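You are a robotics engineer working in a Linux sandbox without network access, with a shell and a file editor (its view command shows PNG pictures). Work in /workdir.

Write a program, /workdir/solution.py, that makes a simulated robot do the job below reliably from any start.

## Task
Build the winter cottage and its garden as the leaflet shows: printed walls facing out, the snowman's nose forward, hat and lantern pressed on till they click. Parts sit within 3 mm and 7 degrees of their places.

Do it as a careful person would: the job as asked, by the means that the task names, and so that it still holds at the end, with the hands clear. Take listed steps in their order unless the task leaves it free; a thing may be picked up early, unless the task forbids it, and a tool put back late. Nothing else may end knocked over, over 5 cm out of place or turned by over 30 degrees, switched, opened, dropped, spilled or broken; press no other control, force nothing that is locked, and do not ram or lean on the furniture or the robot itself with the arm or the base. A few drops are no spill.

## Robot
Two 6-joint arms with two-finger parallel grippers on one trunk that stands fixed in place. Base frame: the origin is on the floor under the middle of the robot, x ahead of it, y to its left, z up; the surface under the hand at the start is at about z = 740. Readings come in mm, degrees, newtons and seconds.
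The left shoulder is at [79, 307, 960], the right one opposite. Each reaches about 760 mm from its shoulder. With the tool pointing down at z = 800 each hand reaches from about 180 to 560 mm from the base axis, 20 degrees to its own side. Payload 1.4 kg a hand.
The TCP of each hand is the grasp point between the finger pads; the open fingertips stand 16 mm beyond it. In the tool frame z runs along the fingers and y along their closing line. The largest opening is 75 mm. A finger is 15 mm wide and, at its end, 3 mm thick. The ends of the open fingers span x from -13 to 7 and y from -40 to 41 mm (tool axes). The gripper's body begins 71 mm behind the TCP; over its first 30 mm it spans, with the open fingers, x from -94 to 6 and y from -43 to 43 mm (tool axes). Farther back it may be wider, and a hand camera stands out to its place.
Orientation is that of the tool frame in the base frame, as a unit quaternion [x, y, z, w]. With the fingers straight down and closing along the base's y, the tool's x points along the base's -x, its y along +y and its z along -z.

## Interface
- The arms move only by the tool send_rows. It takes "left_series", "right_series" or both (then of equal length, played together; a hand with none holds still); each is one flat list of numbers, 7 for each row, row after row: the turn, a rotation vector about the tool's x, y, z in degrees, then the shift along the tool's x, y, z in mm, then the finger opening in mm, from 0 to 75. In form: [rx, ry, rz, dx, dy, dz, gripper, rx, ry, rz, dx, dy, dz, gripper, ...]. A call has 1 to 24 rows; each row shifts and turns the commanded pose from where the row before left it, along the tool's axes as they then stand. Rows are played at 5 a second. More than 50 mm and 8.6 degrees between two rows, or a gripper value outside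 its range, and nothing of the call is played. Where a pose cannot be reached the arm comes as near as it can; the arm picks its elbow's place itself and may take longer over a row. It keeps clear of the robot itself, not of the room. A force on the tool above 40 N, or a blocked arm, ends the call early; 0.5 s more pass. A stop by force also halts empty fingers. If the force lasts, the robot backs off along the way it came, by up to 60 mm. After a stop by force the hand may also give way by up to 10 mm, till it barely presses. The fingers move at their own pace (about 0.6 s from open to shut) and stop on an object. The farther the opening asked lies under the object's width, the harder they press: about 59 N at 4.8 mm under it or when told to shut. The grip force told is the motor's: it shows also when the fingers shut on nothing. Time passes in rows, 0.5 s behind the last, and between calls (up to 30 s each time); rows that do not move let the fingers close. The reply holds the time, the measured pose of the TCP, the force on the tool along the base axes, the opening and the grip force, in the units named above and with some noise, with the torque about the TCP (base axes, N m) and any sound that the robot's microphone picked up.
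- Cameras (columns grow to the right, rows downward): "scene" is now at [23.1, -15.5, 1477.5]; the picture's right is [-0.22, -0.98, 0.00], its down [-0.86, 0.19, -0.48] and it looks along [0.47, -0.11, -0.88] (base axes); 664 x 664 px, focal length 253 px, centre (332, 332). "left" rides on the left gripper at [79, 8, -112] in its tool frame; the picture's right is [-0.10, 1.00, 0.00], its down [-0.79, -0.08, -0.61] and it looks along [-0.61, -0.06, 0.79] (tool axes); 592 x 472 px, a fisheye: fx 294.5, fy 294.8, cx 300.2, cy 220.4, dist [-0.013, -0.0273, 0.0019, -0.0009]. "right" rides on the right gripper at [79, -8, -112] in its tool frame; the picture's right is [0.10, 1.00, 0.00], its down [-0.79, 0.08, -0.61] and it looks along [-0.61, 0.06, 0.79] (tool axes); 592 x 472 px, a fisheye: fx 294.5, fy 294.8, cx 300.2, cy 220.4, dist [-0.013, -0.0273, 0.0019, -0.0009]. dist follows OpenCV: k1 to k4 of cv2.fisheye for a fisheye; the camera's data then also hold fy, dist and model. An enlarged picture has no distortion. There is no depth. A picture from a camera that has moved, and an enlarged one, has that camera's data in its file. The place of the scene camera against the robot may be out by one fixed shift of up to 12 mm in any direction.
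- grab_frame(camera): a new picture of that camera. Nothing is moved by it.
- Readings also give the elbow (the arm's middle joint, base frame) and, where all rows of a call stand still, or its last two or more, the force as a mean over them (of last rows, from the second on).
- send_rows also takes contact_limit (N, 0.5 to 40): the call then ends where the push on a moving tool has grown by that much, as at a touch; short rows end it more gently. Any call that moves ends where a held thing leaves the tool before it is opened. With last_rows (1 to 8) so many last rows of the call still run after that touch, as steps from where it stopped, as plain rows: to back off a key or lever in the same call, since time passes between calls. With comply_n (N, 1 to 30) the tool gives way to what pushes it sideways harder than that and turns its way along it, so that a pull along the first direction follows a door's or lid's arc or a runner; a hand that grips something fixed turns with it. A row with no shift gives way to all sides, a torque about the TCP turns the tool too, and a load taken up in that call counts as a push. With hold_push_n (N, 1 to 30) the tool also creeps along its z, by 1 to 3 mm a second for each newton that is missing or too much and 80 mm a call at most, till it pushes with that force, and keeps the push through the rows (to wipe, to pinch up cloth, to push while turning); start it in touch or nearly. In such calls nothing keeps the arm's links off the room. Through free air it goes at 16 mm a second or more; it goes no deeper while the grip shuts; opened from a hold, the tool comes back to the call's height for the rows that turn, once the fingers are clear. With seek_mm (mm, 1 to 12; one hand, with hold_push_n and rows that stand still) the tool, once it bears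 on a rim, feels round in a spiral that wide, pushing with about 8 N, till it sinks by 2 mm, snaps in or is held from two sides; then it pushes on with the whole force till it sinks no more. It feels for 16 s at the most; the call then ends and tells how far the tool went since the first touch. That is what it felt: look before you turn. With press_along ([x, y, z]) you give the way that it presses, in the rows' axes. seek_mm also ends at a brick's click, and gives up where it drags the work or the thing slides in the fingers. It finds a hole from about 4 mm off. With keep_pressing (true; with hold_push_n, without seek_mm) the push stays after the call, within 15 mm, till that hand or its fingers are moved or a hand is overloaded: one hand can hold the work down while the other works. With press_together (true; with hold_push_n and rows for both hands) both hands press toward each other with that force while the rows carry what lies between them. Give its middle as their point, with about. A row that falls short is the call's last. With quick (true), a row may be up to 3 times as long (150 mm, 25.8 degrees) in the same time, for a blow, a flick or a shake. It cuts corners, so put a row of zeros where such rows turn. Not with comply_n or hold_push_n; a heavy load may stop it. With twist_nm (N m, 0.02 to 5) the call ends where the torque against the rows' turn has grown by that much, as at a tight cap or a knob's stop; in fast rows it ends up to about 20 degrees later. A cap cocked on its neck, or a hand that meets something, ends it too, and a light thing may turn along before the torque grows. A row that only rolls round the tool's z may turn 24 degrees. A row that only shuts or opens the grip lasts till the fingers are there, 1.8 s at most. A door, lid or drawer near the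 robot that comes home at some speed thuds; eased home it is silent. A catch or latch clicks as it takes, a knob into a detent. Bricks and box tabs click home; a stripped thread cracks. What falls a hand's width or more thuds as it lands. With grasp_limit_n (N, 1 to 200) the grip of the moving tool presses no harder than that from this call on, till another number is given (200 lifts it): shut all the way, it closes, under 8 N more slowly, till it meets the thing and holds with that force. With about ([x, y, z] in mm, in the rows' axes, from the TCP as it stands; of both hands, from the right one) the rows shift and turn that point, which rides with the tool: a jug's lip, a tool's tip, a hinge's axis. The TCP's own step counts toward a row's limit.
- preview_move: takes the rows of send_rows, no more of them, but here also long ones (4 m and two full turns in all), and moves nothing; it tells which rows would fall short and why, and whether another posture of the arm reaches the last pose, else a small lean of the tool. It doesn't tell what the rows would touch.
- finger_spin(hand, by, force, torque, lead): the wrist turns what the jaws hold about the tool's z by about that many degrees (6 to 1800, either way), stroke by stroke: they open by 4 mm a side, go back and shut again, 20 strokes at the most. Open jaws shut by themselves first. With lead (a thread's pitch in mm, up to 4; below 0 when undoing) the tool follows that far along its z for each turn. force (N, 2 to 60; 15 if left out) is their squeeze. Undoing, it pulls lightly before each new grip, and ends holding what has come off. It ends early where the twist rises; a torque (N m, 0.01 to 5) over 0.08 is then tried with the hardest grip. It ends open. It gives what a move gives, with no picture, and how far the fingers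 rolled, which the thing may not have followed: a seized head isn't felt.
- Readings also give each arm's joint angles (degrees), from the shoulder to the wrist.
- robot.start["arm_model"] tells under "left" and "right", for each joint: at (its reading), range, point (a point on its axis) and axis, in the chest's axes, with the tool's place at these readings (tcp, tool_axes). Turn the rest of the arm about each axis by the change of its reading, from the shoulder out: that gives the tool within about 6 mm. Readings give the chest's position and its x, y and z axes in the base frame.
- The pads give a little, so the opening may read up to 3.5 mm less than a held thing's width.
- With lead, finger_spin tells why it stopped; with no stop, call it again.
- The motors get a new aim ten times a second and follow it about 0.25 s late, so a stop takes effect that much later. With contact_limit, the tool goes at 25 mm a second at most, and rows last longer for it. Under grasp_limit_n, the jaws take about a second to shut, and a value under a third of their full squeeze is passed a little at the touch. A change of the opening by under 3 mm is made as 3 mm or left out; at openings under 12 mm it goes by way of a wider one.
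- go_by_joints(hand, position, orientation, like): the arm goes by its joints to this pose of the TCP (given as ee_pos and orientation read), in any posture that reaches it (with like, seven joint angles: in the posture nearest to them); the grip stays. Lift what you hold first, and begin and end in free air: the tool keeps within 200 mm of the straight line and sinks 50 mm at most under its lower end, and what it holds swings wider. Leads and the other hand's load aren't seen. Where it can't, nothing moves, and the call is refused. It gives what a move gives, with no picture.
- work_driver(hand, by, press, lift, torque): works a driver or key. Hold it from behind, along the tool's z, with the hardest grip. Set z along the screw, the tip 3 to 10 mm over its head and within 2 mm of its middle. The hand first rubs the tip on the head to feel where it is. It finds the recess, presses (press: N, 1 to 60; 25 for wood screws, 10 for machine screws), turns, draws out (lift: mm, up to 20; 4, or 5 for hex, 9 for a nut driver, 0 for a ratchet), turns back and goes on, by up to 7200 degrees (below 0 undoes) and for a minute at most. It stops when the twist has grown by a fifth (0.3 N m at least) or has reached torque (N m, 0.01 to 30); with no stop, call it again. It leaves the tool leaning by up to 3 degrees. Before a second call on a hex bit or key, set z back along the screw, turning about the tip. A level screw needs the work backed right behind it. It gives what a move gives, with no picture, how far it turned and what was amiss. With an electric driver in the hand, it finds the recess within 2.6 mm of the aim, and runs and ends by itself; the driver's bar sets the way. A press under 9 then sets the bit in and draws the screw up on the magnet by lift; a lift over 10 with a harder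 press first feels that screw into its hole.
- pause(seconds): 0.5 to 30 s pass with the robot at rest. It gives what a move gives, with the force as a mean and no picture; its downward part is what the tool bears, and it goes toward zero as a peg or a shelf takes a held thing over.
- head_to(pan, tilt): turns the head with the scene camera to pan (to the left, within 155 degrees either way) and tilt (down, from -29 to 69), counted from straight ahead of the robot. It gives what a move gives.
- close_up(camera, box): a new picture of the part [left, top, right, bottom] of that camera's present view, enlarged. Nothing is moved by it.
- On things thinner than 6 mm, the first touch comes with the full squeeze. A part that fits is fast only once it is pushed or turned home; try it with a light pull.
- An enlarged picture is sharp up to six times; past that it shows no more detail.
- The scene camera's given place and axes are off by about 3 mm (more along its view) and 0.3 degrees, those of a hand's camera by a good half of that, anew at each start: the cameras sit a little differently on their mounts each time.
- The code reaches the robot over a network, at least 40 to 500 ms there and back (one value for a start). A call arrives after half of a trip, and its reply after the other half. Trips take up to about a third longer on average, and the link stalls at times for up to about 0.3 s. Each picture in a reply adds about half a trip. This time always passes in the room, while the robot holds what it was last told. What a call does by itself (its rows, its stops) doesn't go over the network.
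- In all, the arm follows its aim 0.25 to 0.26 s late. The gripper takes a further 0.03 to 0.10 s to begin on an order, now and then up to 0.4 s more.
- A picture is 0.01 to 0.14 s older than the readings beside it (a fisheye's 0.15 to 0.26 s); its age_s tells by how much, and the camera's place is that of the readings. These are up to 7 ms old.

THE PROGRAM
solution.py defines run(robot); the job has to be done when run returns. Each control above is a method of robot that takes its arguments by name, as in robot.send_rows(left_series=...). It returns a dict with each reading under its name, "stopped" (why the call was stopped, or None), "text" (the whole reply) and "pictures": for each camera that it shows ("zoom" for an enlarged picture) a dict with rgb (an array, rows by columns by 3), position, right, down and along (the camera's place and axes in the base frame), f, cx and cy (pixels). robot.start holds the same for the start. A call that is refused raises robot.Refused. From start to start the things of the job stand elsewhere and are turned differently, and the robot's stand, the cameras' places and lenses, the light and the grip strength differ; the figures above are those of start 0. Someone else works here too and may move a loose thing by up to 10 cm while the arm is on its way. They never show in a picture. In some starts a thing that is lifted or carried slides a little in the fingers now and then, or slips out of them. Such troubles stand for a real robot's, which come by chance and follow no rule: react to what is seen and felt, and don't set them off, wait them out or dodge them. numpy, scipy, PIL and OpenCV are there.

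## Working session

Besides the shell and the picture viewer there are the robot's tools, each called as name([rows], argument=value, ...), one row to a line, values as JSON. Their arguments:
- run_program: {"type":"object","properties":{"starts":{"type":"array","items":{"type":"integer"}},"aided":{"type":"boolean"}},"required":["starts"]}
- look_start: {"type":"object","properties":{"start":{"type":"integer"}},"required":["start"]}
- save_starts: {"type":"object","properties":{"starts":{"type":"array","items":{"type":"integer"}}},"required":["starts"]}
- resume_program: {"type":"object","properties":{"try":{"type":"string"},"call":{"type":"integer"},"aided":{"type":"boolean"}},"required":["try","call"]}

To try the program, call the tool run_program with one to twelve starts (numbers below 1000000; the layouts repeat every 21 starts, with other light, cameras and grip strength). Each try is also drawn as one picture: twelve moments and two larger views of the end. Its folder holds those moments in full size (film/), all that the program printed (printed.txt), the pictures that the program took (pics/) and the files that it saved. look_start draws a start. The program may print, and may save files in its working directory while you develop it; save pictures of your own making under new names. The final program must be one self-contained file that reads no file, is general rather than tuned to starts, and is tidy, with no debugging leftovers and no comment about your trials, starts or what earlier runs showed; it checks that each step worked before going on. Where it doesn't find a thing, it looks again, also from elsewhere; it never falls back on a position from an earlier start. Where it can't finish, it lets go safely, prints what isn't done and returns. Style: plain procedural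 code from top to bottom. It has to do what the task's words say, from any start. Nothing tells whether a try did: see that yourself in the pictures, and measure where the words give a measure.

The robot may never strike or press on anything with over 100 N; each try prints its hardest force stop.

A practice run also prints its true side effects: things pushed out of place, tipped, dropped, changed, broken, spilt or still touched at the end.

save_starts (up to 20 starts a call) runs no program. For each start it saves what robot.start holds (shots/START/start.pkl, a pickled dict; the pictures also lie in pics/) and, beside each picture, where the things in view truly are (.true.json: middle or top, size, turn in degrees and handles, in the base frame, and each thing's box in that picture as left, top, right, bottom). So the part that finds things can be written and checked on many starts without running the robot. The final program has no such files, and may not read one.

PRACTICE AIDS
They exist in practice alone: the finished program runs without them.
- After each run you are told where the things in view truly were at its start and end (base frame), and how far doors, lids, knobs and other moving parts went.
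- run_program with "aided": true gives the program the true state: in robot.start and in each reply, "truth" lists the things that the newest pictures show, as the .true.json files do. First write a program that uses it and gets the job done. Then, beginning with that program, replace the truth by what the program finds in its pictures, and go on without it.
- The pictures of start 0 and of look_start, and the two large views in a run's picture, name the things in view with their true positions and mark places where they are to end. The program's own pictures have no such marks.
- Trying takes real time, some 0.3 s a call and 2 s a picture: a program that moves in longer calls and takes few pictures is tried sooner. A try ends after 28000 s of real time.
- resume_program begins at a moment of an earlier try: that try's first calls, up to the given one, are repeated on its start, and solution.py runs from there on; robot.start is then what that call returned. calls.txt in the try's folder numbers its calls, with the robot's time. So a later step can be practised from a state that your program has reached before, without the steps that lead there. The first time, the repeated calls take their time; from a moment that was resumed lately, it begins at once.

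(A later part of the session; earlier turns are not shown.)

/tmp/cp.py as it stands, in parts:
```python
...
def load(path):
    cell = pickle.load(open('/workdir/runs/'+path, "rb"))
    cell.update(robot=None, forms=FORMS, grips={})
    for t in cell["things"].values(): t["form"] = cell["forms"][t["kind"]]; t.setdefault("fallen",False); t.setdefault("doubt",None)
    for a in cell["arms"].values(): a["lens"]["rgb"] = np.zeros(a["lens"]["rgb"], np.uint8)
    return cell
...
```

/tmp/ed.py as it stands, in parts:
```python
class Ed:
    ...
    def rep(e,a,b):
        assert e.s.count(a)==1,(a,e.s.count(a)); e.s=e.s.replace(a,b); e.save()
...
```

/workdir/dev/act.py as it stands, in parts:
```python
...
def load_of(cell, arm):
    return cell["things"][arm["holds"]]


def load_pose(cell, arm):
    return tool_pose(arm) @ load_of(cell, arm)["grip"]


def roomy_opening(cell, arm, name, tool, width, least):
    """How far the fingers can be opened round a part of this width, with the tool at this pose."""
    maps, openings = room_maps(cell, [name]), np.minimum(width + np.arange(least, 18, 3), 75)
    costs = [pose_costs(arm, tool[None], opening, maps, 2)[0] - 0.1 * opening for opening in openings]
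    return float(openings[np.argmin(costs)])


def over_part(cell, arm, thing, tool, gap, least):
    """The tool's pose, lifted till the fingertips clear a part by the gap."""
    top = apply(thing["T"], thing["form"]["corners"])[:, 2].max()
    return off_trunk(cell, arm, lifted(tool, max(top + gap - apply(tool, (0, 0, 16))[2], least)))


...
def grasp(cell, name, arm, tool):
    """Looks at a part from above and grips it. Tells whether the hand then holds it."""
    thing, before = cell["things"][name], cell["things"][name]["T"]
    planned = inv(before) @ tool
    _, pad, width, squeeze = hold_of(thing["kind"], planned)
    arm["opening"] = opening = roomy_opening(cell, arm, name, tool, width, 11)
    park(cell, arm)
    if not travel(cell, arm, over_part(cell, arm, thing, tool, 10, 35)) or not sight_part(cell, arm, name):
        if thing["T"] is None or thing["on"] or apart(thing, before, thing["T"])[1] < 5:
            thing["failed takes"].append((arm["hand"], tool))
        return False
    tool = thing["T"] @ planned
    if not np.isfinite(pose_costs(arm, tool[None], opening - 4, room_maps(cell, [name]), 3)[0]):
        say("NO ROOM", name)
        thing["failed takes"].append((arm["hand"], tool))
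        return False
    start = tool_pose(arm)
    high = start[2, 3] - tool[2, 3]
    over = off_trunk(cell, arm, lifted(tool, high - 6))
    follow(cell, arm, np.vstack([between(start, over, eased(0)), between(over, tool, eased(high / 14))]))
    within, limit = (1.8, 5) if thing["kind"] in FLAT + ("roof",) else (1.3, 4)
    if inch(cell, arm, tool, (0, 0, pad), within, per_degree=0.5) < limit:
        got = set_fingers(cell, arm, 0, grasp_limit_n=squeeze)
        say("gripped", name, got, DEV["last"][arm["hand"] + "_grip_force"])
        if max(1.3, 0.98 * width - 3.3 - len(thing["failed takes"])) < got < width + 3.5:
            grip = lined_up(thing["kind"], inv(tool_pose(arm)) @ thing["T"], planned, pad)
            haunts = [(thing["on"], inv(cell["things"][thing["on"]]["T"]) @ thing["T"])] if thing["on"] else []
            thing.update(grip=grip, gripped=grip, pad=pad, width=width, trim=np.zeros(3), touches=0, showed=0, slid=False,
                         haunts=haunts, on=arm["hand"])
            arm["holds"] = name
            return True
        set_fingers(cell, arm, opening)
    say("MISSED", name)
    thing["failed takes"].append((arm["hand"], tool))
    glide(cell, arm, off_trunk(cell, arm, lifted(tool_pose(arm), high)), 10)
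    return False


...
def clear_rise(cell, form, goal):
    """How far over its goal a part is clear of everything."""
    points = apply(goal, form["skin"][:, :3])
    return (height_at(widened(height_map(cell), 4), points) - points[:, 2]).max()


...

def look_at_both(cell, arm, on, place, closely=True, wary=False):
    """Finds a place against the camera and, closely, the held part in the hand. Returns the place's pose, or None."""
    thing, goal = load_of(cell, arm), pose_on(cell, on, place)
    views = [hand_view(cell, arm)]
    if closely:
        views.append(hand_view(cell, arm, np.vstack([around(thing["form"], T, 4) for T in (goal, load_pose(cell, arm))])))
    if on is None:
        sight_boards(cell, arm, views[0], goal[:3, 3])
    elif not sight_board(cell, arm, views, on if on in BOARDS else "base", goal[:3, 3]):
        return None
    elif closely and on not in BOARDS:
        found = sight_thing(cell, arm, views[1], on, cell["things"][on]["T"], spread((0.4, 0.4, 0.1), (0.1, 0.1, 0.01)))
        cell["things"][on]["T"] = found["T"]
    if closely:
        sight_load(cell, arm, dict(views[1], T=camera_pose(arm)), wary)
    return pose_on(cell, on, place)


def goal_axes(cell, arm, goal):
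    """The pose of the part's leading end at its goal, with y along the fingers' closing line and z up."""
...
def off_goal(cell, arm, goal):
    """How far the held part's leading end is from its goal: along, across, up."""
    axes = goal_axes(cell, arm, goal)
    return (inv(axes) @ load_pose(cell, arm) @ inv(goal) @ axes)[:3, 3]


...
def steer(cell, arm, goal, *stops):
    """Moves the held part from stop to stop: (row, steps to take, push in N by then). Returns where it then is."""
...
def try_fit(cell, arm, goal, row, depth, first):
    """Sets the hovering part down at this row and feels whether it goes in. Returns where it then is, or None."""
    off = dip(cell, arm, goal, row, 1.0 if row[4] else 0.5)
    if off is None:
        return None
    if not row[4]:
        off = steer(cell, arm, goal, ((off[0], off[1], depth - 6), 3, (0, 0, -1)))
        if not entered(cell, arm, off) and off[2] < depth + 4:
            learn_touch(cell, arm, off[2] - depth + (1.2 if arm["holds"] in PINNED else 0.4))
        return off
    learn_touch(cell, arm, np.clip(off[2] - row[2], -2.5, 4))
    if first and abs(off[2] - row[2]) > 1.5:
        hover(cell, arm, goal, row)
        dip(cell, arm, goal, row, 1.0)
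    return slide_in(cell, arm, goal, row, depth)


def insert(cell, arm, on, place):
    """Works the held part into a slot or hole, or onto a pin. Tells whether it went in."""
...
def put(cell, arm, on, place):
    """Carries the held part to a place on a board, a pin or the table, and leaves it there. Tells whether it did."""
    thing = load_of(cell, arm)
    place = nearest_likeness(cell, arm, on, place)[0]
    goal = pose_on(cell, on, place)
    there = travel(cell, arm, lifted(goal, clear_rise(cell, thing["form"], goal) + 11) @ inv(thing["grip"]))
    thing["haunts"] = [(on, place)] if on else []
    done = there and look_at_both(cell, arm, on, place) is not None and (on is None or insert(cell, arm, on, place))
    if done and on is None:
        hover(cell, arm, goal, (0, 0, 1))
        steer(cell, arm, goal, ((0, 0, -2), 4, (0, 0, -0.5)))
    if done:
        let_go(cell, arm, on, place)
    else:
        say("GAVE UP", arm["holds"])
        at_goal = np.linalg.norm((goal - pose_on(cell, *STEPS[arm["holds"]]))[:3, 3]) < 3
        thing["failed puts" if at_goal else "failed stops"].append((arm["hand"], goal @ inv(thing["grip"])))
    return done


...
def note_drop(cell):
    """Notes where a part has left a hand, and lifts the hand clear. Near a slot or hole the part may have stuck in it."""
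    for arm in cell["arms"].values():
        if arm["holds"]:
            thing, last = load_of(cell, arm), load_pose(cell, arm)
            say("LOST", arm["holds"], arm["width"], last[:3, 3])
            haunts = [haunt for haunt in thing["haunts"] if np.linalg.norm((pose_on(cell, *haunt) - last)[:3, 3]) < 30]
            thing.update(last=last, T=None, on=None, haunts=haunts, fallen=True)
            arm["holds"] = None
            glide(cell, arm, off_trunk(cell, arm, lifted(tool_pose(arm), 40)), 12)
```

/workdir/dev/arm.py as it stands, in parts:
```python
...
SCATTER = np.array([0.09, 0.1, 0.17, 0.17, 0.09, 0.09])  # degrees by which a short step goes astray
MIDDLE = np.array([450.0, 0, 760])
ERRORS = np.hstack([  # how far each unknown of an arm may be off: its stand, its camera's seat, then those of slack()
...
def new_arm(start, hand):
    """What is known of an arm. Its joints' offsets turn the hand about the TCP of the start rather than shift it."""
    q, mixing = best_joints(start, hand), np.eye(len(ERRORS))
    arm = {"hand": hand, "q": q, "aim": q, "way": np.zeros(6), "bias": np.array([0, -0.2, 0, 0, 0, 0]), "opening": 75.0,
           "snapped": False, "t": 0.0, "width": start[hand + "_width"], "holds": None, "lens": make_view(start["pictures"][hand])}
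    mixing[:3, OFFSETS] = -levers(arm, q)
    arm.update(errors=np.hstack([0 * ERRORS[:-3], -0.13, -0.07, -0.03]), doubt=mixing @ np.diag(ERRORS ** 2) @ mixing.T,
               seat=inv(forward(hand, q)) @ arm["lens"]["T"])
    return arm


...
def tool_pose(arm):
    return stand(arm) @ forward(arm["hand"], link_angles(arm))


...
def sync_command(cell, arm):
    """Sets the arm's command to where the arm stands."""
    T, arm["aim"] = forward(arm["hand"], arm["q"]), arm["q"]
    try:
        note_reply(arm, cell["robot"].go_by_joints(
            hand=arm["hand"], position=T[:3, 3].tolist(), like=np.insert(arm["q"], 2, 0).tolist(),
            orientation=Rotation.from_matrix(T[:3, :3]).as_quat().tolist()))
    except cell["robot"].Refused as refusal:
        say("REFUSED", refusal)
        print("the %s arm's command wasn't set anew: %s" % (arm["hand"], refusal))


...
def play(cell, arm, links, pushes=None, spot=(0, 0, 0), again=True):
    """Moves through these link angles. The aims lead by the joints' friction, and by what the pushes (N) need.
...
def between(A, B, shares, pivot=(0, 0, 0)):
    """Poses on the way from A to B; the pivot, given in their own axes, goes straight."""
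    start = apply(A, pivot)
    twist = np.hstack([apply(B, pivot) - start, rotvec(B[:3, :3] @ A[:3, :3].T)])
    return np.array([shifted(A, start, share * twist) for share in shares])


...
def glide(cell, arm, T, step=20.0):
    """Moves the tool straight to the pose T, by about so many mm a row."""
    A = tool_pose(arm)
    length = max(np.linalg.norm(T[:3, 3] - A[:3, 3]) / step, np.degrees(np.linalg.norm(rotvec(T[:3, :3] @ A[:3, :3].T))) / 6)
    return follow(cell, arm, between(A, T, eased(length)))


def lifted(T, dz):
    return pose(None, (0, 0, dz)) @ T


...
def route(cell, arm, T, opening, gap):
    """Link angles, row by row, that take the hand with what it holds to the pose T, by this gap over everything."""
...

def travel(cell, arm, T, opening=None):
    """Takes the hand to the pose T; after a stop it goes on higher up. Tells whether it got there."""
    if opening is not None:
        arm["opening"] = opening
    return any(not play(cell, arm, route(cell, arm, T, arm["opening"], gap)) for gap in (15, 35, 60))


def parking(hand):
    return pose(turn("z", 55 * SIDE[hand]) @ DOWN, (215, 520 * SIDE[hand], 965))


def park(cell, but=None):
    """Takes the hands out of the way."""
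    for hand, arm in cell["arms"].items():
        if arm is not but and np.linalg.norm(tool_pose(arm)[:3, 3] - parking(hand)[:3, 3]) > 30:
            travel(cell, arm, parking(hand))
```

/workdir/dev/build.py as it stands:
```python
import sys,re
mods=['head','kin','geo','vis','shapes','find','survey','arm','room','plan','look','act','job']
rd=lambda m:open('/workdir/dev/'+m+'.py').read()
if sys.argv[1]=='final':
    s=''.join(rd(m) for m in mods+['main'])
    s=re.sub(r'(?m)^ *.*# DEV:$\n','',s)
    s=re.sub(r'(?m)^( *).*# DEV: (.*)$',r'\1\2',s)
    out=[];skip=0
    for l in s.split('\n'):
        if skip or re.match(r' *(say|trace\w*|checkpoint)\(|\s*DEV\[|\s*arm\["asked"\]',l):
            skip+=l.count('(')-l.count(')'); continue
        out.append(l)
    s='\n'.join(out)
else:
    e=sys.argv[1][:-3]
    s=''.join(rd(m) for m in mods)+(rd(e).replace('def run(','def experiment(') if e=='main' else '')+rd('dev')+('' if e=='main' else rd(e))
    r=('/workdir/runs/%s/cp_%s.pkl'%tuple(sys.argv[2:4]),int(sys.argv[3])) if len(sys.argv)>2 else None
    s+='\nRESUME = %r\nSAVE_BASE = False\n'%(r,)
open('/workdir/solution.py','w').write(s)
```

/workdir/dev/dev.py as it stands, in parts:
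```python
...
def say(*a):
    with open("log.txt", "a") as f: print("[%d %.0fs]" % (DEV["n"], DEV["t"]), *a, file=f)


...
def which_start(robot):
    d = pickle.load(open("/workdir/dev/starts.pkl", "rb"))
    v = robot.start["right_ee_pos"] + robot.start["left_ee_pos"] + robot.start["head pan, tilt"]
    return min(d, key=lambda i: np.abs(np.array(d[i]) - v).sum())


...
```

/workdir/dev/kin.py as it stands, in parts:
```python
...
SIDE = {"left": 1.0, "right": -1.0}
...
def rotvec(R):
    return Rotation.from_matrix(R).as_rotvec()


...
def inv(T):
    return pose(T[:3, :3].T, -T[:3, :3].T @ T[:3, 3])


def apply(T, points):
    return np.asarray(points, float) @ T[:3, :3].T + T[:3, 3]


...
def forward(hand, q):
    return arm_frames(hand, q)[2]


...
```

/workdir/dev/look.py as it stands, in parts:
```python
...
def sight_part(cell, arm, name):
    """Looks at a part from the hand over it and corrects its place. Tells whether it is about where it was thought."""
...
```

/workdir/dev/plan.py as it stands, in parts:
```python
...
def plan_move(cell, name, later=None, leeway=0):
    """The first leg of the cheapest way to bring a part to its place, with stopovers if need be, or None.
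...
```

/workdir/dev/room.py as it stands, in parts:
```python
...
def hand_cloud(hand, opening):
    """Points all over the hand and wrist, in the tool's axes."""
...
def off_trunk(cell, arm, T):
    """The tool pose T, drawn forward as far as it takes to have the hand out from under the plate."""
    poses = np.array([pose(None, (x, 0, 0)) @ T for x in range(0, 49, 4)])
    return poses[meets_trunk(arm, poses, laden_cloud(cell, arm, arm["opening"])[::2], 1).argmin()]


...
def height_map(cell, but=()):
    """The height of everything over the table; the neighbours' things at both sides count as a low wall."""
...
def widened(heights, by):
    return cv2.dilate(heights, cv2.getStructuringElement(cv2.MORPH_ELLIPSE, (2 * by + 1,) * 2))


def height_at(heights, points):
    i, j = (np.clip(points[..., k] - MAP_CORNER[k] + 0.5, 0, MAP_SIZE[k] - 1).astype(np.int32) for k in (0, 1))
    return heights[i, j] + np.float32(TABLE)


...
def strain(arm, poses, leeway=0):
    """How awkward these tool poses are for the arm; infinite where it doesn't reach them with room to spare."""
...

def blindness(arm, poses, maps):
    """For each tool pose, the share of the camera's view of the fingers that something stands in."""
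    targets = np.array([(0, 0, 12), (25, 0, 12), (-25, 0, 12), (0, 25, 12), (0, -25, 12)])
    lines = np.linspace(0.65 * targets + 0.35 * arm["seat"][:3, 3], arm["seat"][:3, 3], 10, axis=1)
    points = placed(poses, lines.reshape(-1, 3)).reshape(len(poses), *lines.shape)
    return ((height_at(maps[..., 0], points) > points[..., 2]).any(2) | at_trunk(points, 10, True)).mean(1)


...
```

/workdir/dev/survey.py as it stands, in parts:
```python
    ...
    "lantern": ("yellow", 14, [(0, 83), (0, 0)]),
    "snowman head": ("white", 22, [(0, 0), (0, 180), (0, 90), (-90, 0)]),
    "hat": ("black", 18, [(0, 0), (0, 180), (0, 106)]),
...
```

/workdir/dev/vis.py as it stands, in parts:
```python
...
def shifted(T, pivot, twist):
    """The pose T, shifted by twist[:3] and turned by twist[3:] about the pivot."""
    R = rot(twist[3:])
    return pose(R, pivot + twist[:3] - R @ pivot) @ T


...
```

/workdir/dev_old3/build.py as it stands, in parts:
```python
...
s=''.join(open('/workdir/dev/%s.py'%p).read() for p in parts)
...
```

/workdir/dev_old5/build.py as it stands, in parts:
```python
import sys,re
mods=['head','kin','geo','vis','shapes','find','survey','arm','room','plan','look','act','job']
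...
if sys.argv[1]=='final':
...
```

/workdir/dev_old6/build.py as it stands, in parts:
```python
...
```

```bash
cd /workdir/dev; cat > /tmp/ed31.py <<'EOF'
import sys
sys.path.insert(0,'/workdir/dev')
from ed import Ed
e=Ed('arm.py')
e.rep('''MIDDLE = np.array([450.0, 0, 760])''','''BIAS = np.array([-0.05, -0.15, -0.15, 0.12, 0, 0])  # degrees by which a joint's aim usually has to lie off its goal
MIDDLE = np.array([450.0, 0, 760])''')
e.rep('''"bias": np.array([0, -0.2, 0, 0, 0, 0]), "opening": 75.0,
           "snapped": False, "t": 0.0, "width"''','''"bias": BIAS, "opening": 75.0, "snapped": False,
           "t": 0.0, "width"''')
e.rep('''    T, arm["aim"] = forward(arm["hand"], arm["q"]), arm["q"]
''','''    T, arm["aim"], arm["bias"] = forward(arm["hand"], arm["q"]), arm["q"], BIAS
''')
e.between('def travel(cell','def parking(','''def travel(cell, arm, T, opening=None):
    """Takes the hand to the pose T; after a stop it goes on higher up. Tells whether it got there.

    Before the fingers go to another opening, they are lifted clear of what stands beside them.
    """
    if opening is not None and opening != arm["opening"]:
        swept = np.vstack([hand_cloud(arm["hand"], gap) for gap in np.linspace(arm["opening"], opening, 4)])
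        swept = apply(tool_pose(arm), swept)
        rise = (height_at(widened(height_map(cell), 6), swept) - swept[:, 2]).max() + 6
        if rise > 0:
            glide(cell, arm, in_reach(arm, lifted(tool_pose(arm), rise)), 12)
        arm["opening"] = opening
    return any(not play(cell, arm, route(cell, arm, T, arm["opening"], gap)) for gap in (15, 35, 60))


''')
e=Ed('survey.py')
e.rep('''[(0, 0), (0, 180), (0, 90), (-90, 0)]''','''[(0, 0), (0, 90), (-90, 0)]''')
e=Ed('room.py')
e.rep('''def blindness(''','''def in_reach(arm, T):
    """The tool pose T, tipped toward or away from the shoulder as far as it takes to have it well in reach."""
    axis = np.cross(T[:3, 3] - (79, 307 * SIDE[arm["hand"]], 0), (0, 0, 1))
    twist = np.radians(np.hstack([0, 0, 0, axis / np.linalg.norm(axis)]))
    poses = np.array([shifted(T, T[:3, 3], angle * twist) for angle in sorted(range(10, -11, -2), key=abs)])
    return poses[np.isfinite(strain(arm, poses, 1)).argmax()]


def blindness(''')
e=Ed('act.py')
e.rep('''    return off_trunk(cell, arm, lifted(tool, max(top + gap - apply(tool, (0, 0, 16))[2], least)))''',
'''    return raised(cell, arm, tool, max(top + gap - apply(tool, (0, 0, 16))[2], least))''')
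e.rep('''def over_part(''','''def raised(cell, arm, tool, rise):
    return in_reach(arm, off_trunk(cell, arm, lifted(tool, rise)))


def over_part(''')
e.rep('''    arm["opening"] = opening = roomy_opening(cell, arm, name, tool, width, 11)
    park(cell, arm)
    if not travel(cell, arm, over_part(cell, arm, thing, tool, 10, 35)) or not sight_part(cell, arm, name):''',
'''    opening = roomy_opening(cell, arm, name, tool, width, 11)
    park(cell, arm)
    if not (travel(cell, arm, over_part(cell, arm, thing, tool, 10, 35), opening) and sight_part(cell, arm, name)):''')
e.rep('''    over = off_trunk(cell, arm, lifted(tool, high - 6))''','''    over = raised(cell, arm, tool, high - 6)''')
e.rep('''    glide(cell, arm, off_trunk(cell, arm, lifted(tool_pose(arm), high)), 10)''','''    glide(cell, arm, raised(cell, arm, tool_pose(arm), high), 10)''')
e.rep('''            glide(cell, arm, off_trunk(cell, arm, lifted(tool_pose(arm), 40)), 12)''','''            glide(cell, arm, raised(cell, arm, tool_pose(arm), 40), 12)''')
e.rep('''    there = travel(cell, arm, lifted(goal, clear_rise(cell, thing["form"], goal) + 11) @ inv(thing["grip"]))''',
'''    there = travel(cell, arm, in_reach(arm, lifted(goal, clear_rise(cell, thing["form"], goal) + 11) @ inv(thing["grip"])))''')
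e.rep('''def look_at_both(''','''def learn_swing(cell, arm, goal, along):
    """The held part's foot has stayed on a rim while the hand went so many mm along: the part has swung in the fingers."""
    thing, tool = load_of(cell, arm), tool_pose(arm)
    pinch = np.array([0, 0, thing["pad"]])
    angle = along / (apply(tool, pinch)[2] - load_pose(cell, arm)[2, 3])
    twist = np.hstack([0, 0, 0, angle * goal_axes(cell, arm, goal)[:3, 1] @ tool[:3, :3]])
    thing.update(grip=shifted(thing["grip"], pinch, twist), gripped=shifted(thing["gripped"], pinch, twist))
    say("SWING %.1f" % np.degrees(angle))


def look_at_both(''')
e.rep('''        off = steer(cell, arm, goal, ((off[0], off[1], depth - 6), 3, (0, 0, -1)))
''','''        landed, off = off, steer(cell, arm, goal, ((off[0], off[1], depth - 6), 3, (0, 0, -1)))
        if "tree" in arm["holds"] and abs(off[0] - landed[0]) > 2.5 and off[2] > depth - 4:
            learn_swing(cell, arm, goal, off[0] - landed[0])
            off = off_goal(cell, arm, goal)
''')
EOF
python3 /tmp/ed31.py; grep -n "def shifted" -A6 geo.py; grep -n "opening\"\]" *.py | grep -v "^e[0-9]" | head -30; cat dev.py | head -120
```

```text
arm.py:120:        rows += [step + [float(arm["opening"])] for step in steps.tolist()]
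arm.py:131:        if arm["holds"] and arm["opening"] == 0 and arm["width"] < 1.2:
arm.py:258:    arm["opening"] = opening
arm.py:298:    if opening is not None and opening != arm["opening"]:
arm.py:299:        swept = np.vstack([hand_cloud(arm["hand"], gap) for gap in np.linspace(arm["opening"], opening, 4)])
arm.py:304:        arm["opening"] = opening
arm.py:305:    return any(not play(cell, arm, route(cell, arm, T, arm["opening"], gap)) for gap in (15, 35, 60))
room.py:55:    return poses[meets_trunk(arm, poses, laden_cloud(cell, arm, arm["opening"])[::2], 1).argmin()]


# ---------------------------------------------------------------- DEV ONLY
import pickle, time, copy, sys, os
np.set_printoptions(precision=2, suppress=True, linewidth=200)
DEV = {"n": 0, "t": 0.0, "pics": 0, "truth": None, "log": []}


class Spy:
    def __init__(s, robot):
        s.robot = robot; s.Refused = robot.Refused; s.start = robot.start

    def __getattr__(s, name):
        f = getattr(s.robot, name)

        def call(**k):
            r = f(**k)
            DEV["n"] += 1
            DEV["pics"] += len(r.get("pictures", {}))
            DEV["t"] = r.get("t", DEV["t"])
            if r.get("truth"):
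                DEV["truth"] = r["truth"]
                for t in r["truth"]:
                    if "garden base" in t["name"]: DEV["base"] = t
            DEV["last"] = r if "t" in r else DEV.get("last")
            if r.get("stopped"): say("STOPPED", r["stopped"])
            for line in r["text"].split("\n"):
                if any(w in line for w in ("sound", "click", "thud", "heard")): say("TEXT", line)
            return r
        return call


def say(*a):
    with open("log.txt", "a") as f: print("[%d %.0fs]" % (DEV["n"], DEV["t"]), *a, file=f)


def trace(tag, found, views, form, T, screens):
    say("fit %-18s share %.2f n %d col %.2f surprise %.1f d" % (tag, found["share"], found["count"], found.get("colour", 0), found["surprise"]),
        found["twist"][:3].round(1), np.degrees(found["twist"][3:]).round(1), "sd", np.sqrt(np.diag(found["cov"])[:3]).round(2))
    versus(tag.replace("held ", ""), form, T)
    view = views[-1]
    im = view["rgb"].astype(np.uint8)[..., ::-1].copy()
    for u, v in project(view, visible_marks(form, T, view["T"][:3, 3], screens)[:, :3]):
        if 0 <= u < im.shape[1] - 1 and 0 <= v < im.shape[0] - 1: cv2.circle(im, (int(u * 8), int(v * 8)), 7, (0, 255, 0), -1, cv2.LINE_AA, 3)
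    cv2.putText(im, "%d %s %.2f" % (DEV["n"], tag, found["share"]), (5, 22), 0, 0.7, (255, 0, 255), 2)
    cv2.imwrite("fit_%04d_%s.jpg" % (DEV["n"], tag.replace(" ", "_")), im, [cv2.IMWRITE_JPEG_QUALITY, 88])
    DEV["log"].append({"n": DEV["n"], "tag": tag, "T": T, "cam": view["T"], "share": found["share"], "pic": DEV["pics"], "screens": [(t[1], t[2]) for t in screens[-2:]]})


def true_frame():
    b = DEV["base"]
    B = DEV["cell"]["things"]["base"]["T"]
    yaw = b["yaw"] + ((heading(B) - b["yaw"] + 90) // 180) * 180
    if abs(heading(B) - yaw) < 0.6: yaw = heading(B)
    return pose(turn("z", yaw), np.array(b["centre"]) + (0, 0, 9)) @ inv(B)


def versus(name, form, T):
    if "base" not in DEV or "cell" not in DEV: return
    T = true_frame() @ T
    c = apply(T, form["centre"])
    word = " ".join(w for w in name.split() if not w.isdigit()).replace(" tree", " paper tree")
    near = [t for t in DEV["truth"] if word in t["name"]]
    if not near: return
    t = min(near, key=lambda t: np.linalg.norm(c - t["centre"]))
    z = apply(T, form["corners"])[:, 2]
    say("vs", name, "true-mine", (t["centre"] - c).round(1), "tilt %d/%.0f" % (t["tilt"], np.degrees(np.arccos(min(1, T[2, 2])))),
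        "yaw %d/%.0f" % (t["yaw"], heading(T)), "foot,top", (np.array(t["foot_top_z"]) - (z.min(), z.max())).round(1))


def trace_board(tag, found, arm, views, marks, pivot):
    say("fit %-18s share %.2f n %d surprise %.1f d" % (tag, found["share"], found["count"], found["surprise"]),
        found["twist"][:3].round(1), np.degrees(found["twist"][3:]).round(1))
    DEV["log"].append({"n": DEV["n"], "tag": "board " + tag, "hand": arm["hand"], "q": arm["q"], "way": arm["way"], "seat": arm["seat"], "holds": arm["holds"],
                       "cam": views[0]["T"], "T": found["T"], "cov": found["cov"], "pivot": pivot, "share": found["share"], "twist": found["twist"], "pic": DEV["pics"]})
    if found["share"] > 0.7 and not SAVE_BASE: return
    view = views[0]
    im = view["rgb"].astype(np.uint8)[..., ::-1].copy()
    for u, v in project(view, marks(view, found["T"])[:, :3]):
        if 0 <= u < im.shape[1] - 1 and 0 <= v < im.shape[0] - 1: cv2.circle(im, (int(u * 8), int(v * 8)), 5, (0, 255, 0), -1, cv2.LINE_AA, 3)
    cv2.imwrite("fit_%04d_%s.jpg" % (DEV["n"], tag), im, [cv2.IMWRITE_JPEG_QUALITY, 88])


def trace_miss(arm, T):
    d = tool_pose(arm) @ inv(T)
    say("miss", (tool_pose(arm)[:3, 3] - T[:3, 3]).round(1), np.degrees(rotvec(d[:3, :3])).round(1))


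def trace_inch(arm, miss):
    extra = ()
    if "asked" in arm: extra = ("asked", arm.pop("asked").round(2), "got", (arm["q"] - DEV["q0"]).round(2))
    DEV["q0"] = arm["q"]
    say("inch %.2f" % np.linalg.norm(miss), miss.round(1), *extra)


def checkpoint(cell, tag):
    DEV["cell"] = cell
    state = {k: v for k, v in cell.items() if k not in ("robot", "forms", "grips")}
    state["things"] = {n: {k: v for k, v in t.items() if k not in ("form", "relief")} for n, t in cell["things"].items()}
    state["arms"] = {h: dict(a, lens=dict(a["lens"], rgb=np.broadcast_to(0, a["lens"]["rgb"].shape).shape)) for h, a in cell["arms"].items()}
    cell["robot"].pause(seconds=0.5)
    state["t"] = DEV["t"]
    pickle.dump(state, open("cp_%d.pkl" % DEV["n"], "wb"))
    pickle.dump(DEV["log"], open("fits.pkl", "wb"))
    say("CHECKPOINT", tag, "cpu %.0f" % time.process_time(), "MB", __import__("resource").getrusage(0).ru_maxrss // 1024)


def restore(robot, path, n):
    cell = pickle.load(open(path, "rb"))
    cell.update(robot=robot, forms=kit_shapes(), grips={})
    for t in cell["things"].values(): t["form"] = cell["forms"][t["kind"]]; t.setdefault("fallen", False); t.setdefault("doubt", None)
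    for a in cell["arms"].values(): a["lens"]["rgb"] = np.zeros(a["lens"]["rgb"], np.uint8)
    DEV["n"] = n
    DEV["cell"] = cell
    return cell


def truth(word):
    return [{k: t[k] for k in ("name", "centre", "yaw", "tilt", "foot_top_z")} for t in DEV["truth"] or [] if word in t["name"]]
```

```bash
cd /workdir/dev; python3 build.py main.py; cat /tmp/cp.py; ls /workdir/runs | tail -14; cat > /tmp/t31.py <<'EOF'
exec(open('/tmp/cp.py').read())
import glob
f=sorted(glob.glob('/workdir/runs/030_start26/cp_*.pkl'), key=lambda s:int(s.split('_')[-1][:-4]))
print([x.split('/')[-1] for x in f])
cell=load('030_start26/'+f[2].split('/')[-1])
for name in ('window gable','door gable','side wall 1','roof','hat'):
    move=plan_move(cell,name)
    if not move: print(name,None); continue
    arm=move['arm']; thing=cell['things'][name]
    A=off_trunk(cell,arm,lifted(move['tool'],35)); B=in_reach(arm,A)
    print(name, strain(arm,A[None],1), strain(arm,B[None],1), np.degrees(rotvec(B[:3,:3]@A[:3,:3].T)), (B-A)[:3,3])
    for dz in (60,100):
        A=lifted(move['tool'],dz); B=in_reach(arm,A)
        print('  ',dz, strain(arm,A[None],1), strain(arm,B[None],1), np.degrees(rotvec(B[:3,:3]@A[:3,:3].T)))
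EOF
python3 /tmp/t31.py
```

```text
import sys; sys.path.insert(0,'/workdir/dev')
import pickle, numpy as np
src=''.join(open('/workdir/dev/%s.py'%m).read() for m in 'head kin geo vis shapes find survey arm room plan look act job'.split())
exec(src)
np.set_printoptions(precision=2, suppress=True, linewidth=200)
def say(*a): print(*a)
def trace(*a): pass
trace_board=trace_inch=trace
FORMS=kit_shapes()
def load(path):
    cell = pickle.load(open('/workdir/runs/'+path, "rb"))
    cell.update(robot=None, forms=FORMS, grips={})
    for t in cell["things"].values(): t["form"] = cell["forms"][t["kind"]]; t.setdefault("fallen",False); t.setdefault("doubt",None)
    for a in cell["arms"].values(): a["lens"]["rgb"] = np.zeros(a["lens"]["rgb"], np.uint8)
    return cell
def show(cell):
    for n,t in cell['things'].items():
        print('%-14s'%n, t['on'], None if t['T'] is None else (t['T'][:3,3].round(), round(heading(t['T'])), round(np.degrees(np.arccos(min(1,t['T'][2,2]))))), t['done'])
029_start49
029_start52
030_start26
030_start33
030_start38
030_start39
030_start42
030_start44
030_start45
030_start46
030_start48
030_start56
030_start61
030_start97
['cp_49.pkl', 'cp_76.pkl', 'cp_105.pkl', 'cp_159.pkl', 'cp_210.pkl', 'cp_242.pkl', 'cp_290.pkl', 'cp_318.pkl', 'cp_341.pkl', 'cp_371.pkl', 'cp_396.pkl', 'cp_421.pkl', 'cp_465.pkl', 'cp_489.pkl', 'cp_532.pkl', 'cp_555.pkl', 'cp_580.pkl', 'cp_603.pkl', 'cp_627.pkl', 'cp_653.pkl', 'cp_679.pkl', 'cp_745.pkl']
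window gable [inf] [9.3] [-0.28 -1.98 -0.  ] [0. 0. 0.]
   60 [inf] [9.23] [-0.57 -3.96 -0.  ]
   100 [inf] [8.81] [-1.13 -7.92 -0.  ]
door gable [0.66] [0.66] [0. 0. 0.] [0. 0. 0.]
   60 [0.95] [0.95] [0. 0. 0.]
   100 [2.01] [2.01] [0. 0. 0.]
side wall 1 [0.79] [0.79] [0. 0. 0.] [0. 0. 0.]
   60 [0.92] [0.92] [0. 0. 0.]
   100 [1.32] [1.32] [0. 0. 0.]
roof [1.69] [1.69] [0. 0. 0.] [0. 0. 0.]
   60 [2.79] [2.79] [0. 0. 0.]
   100 [8.22] [8.22] [0. 0. 0.]
hat None
```

```bash
cd /workdir; cp -r dev dev_old7; grep -c "" solution.py; grep -n "^RESUME" solution.py
```

```text
2863
2862:RESUME = None
```

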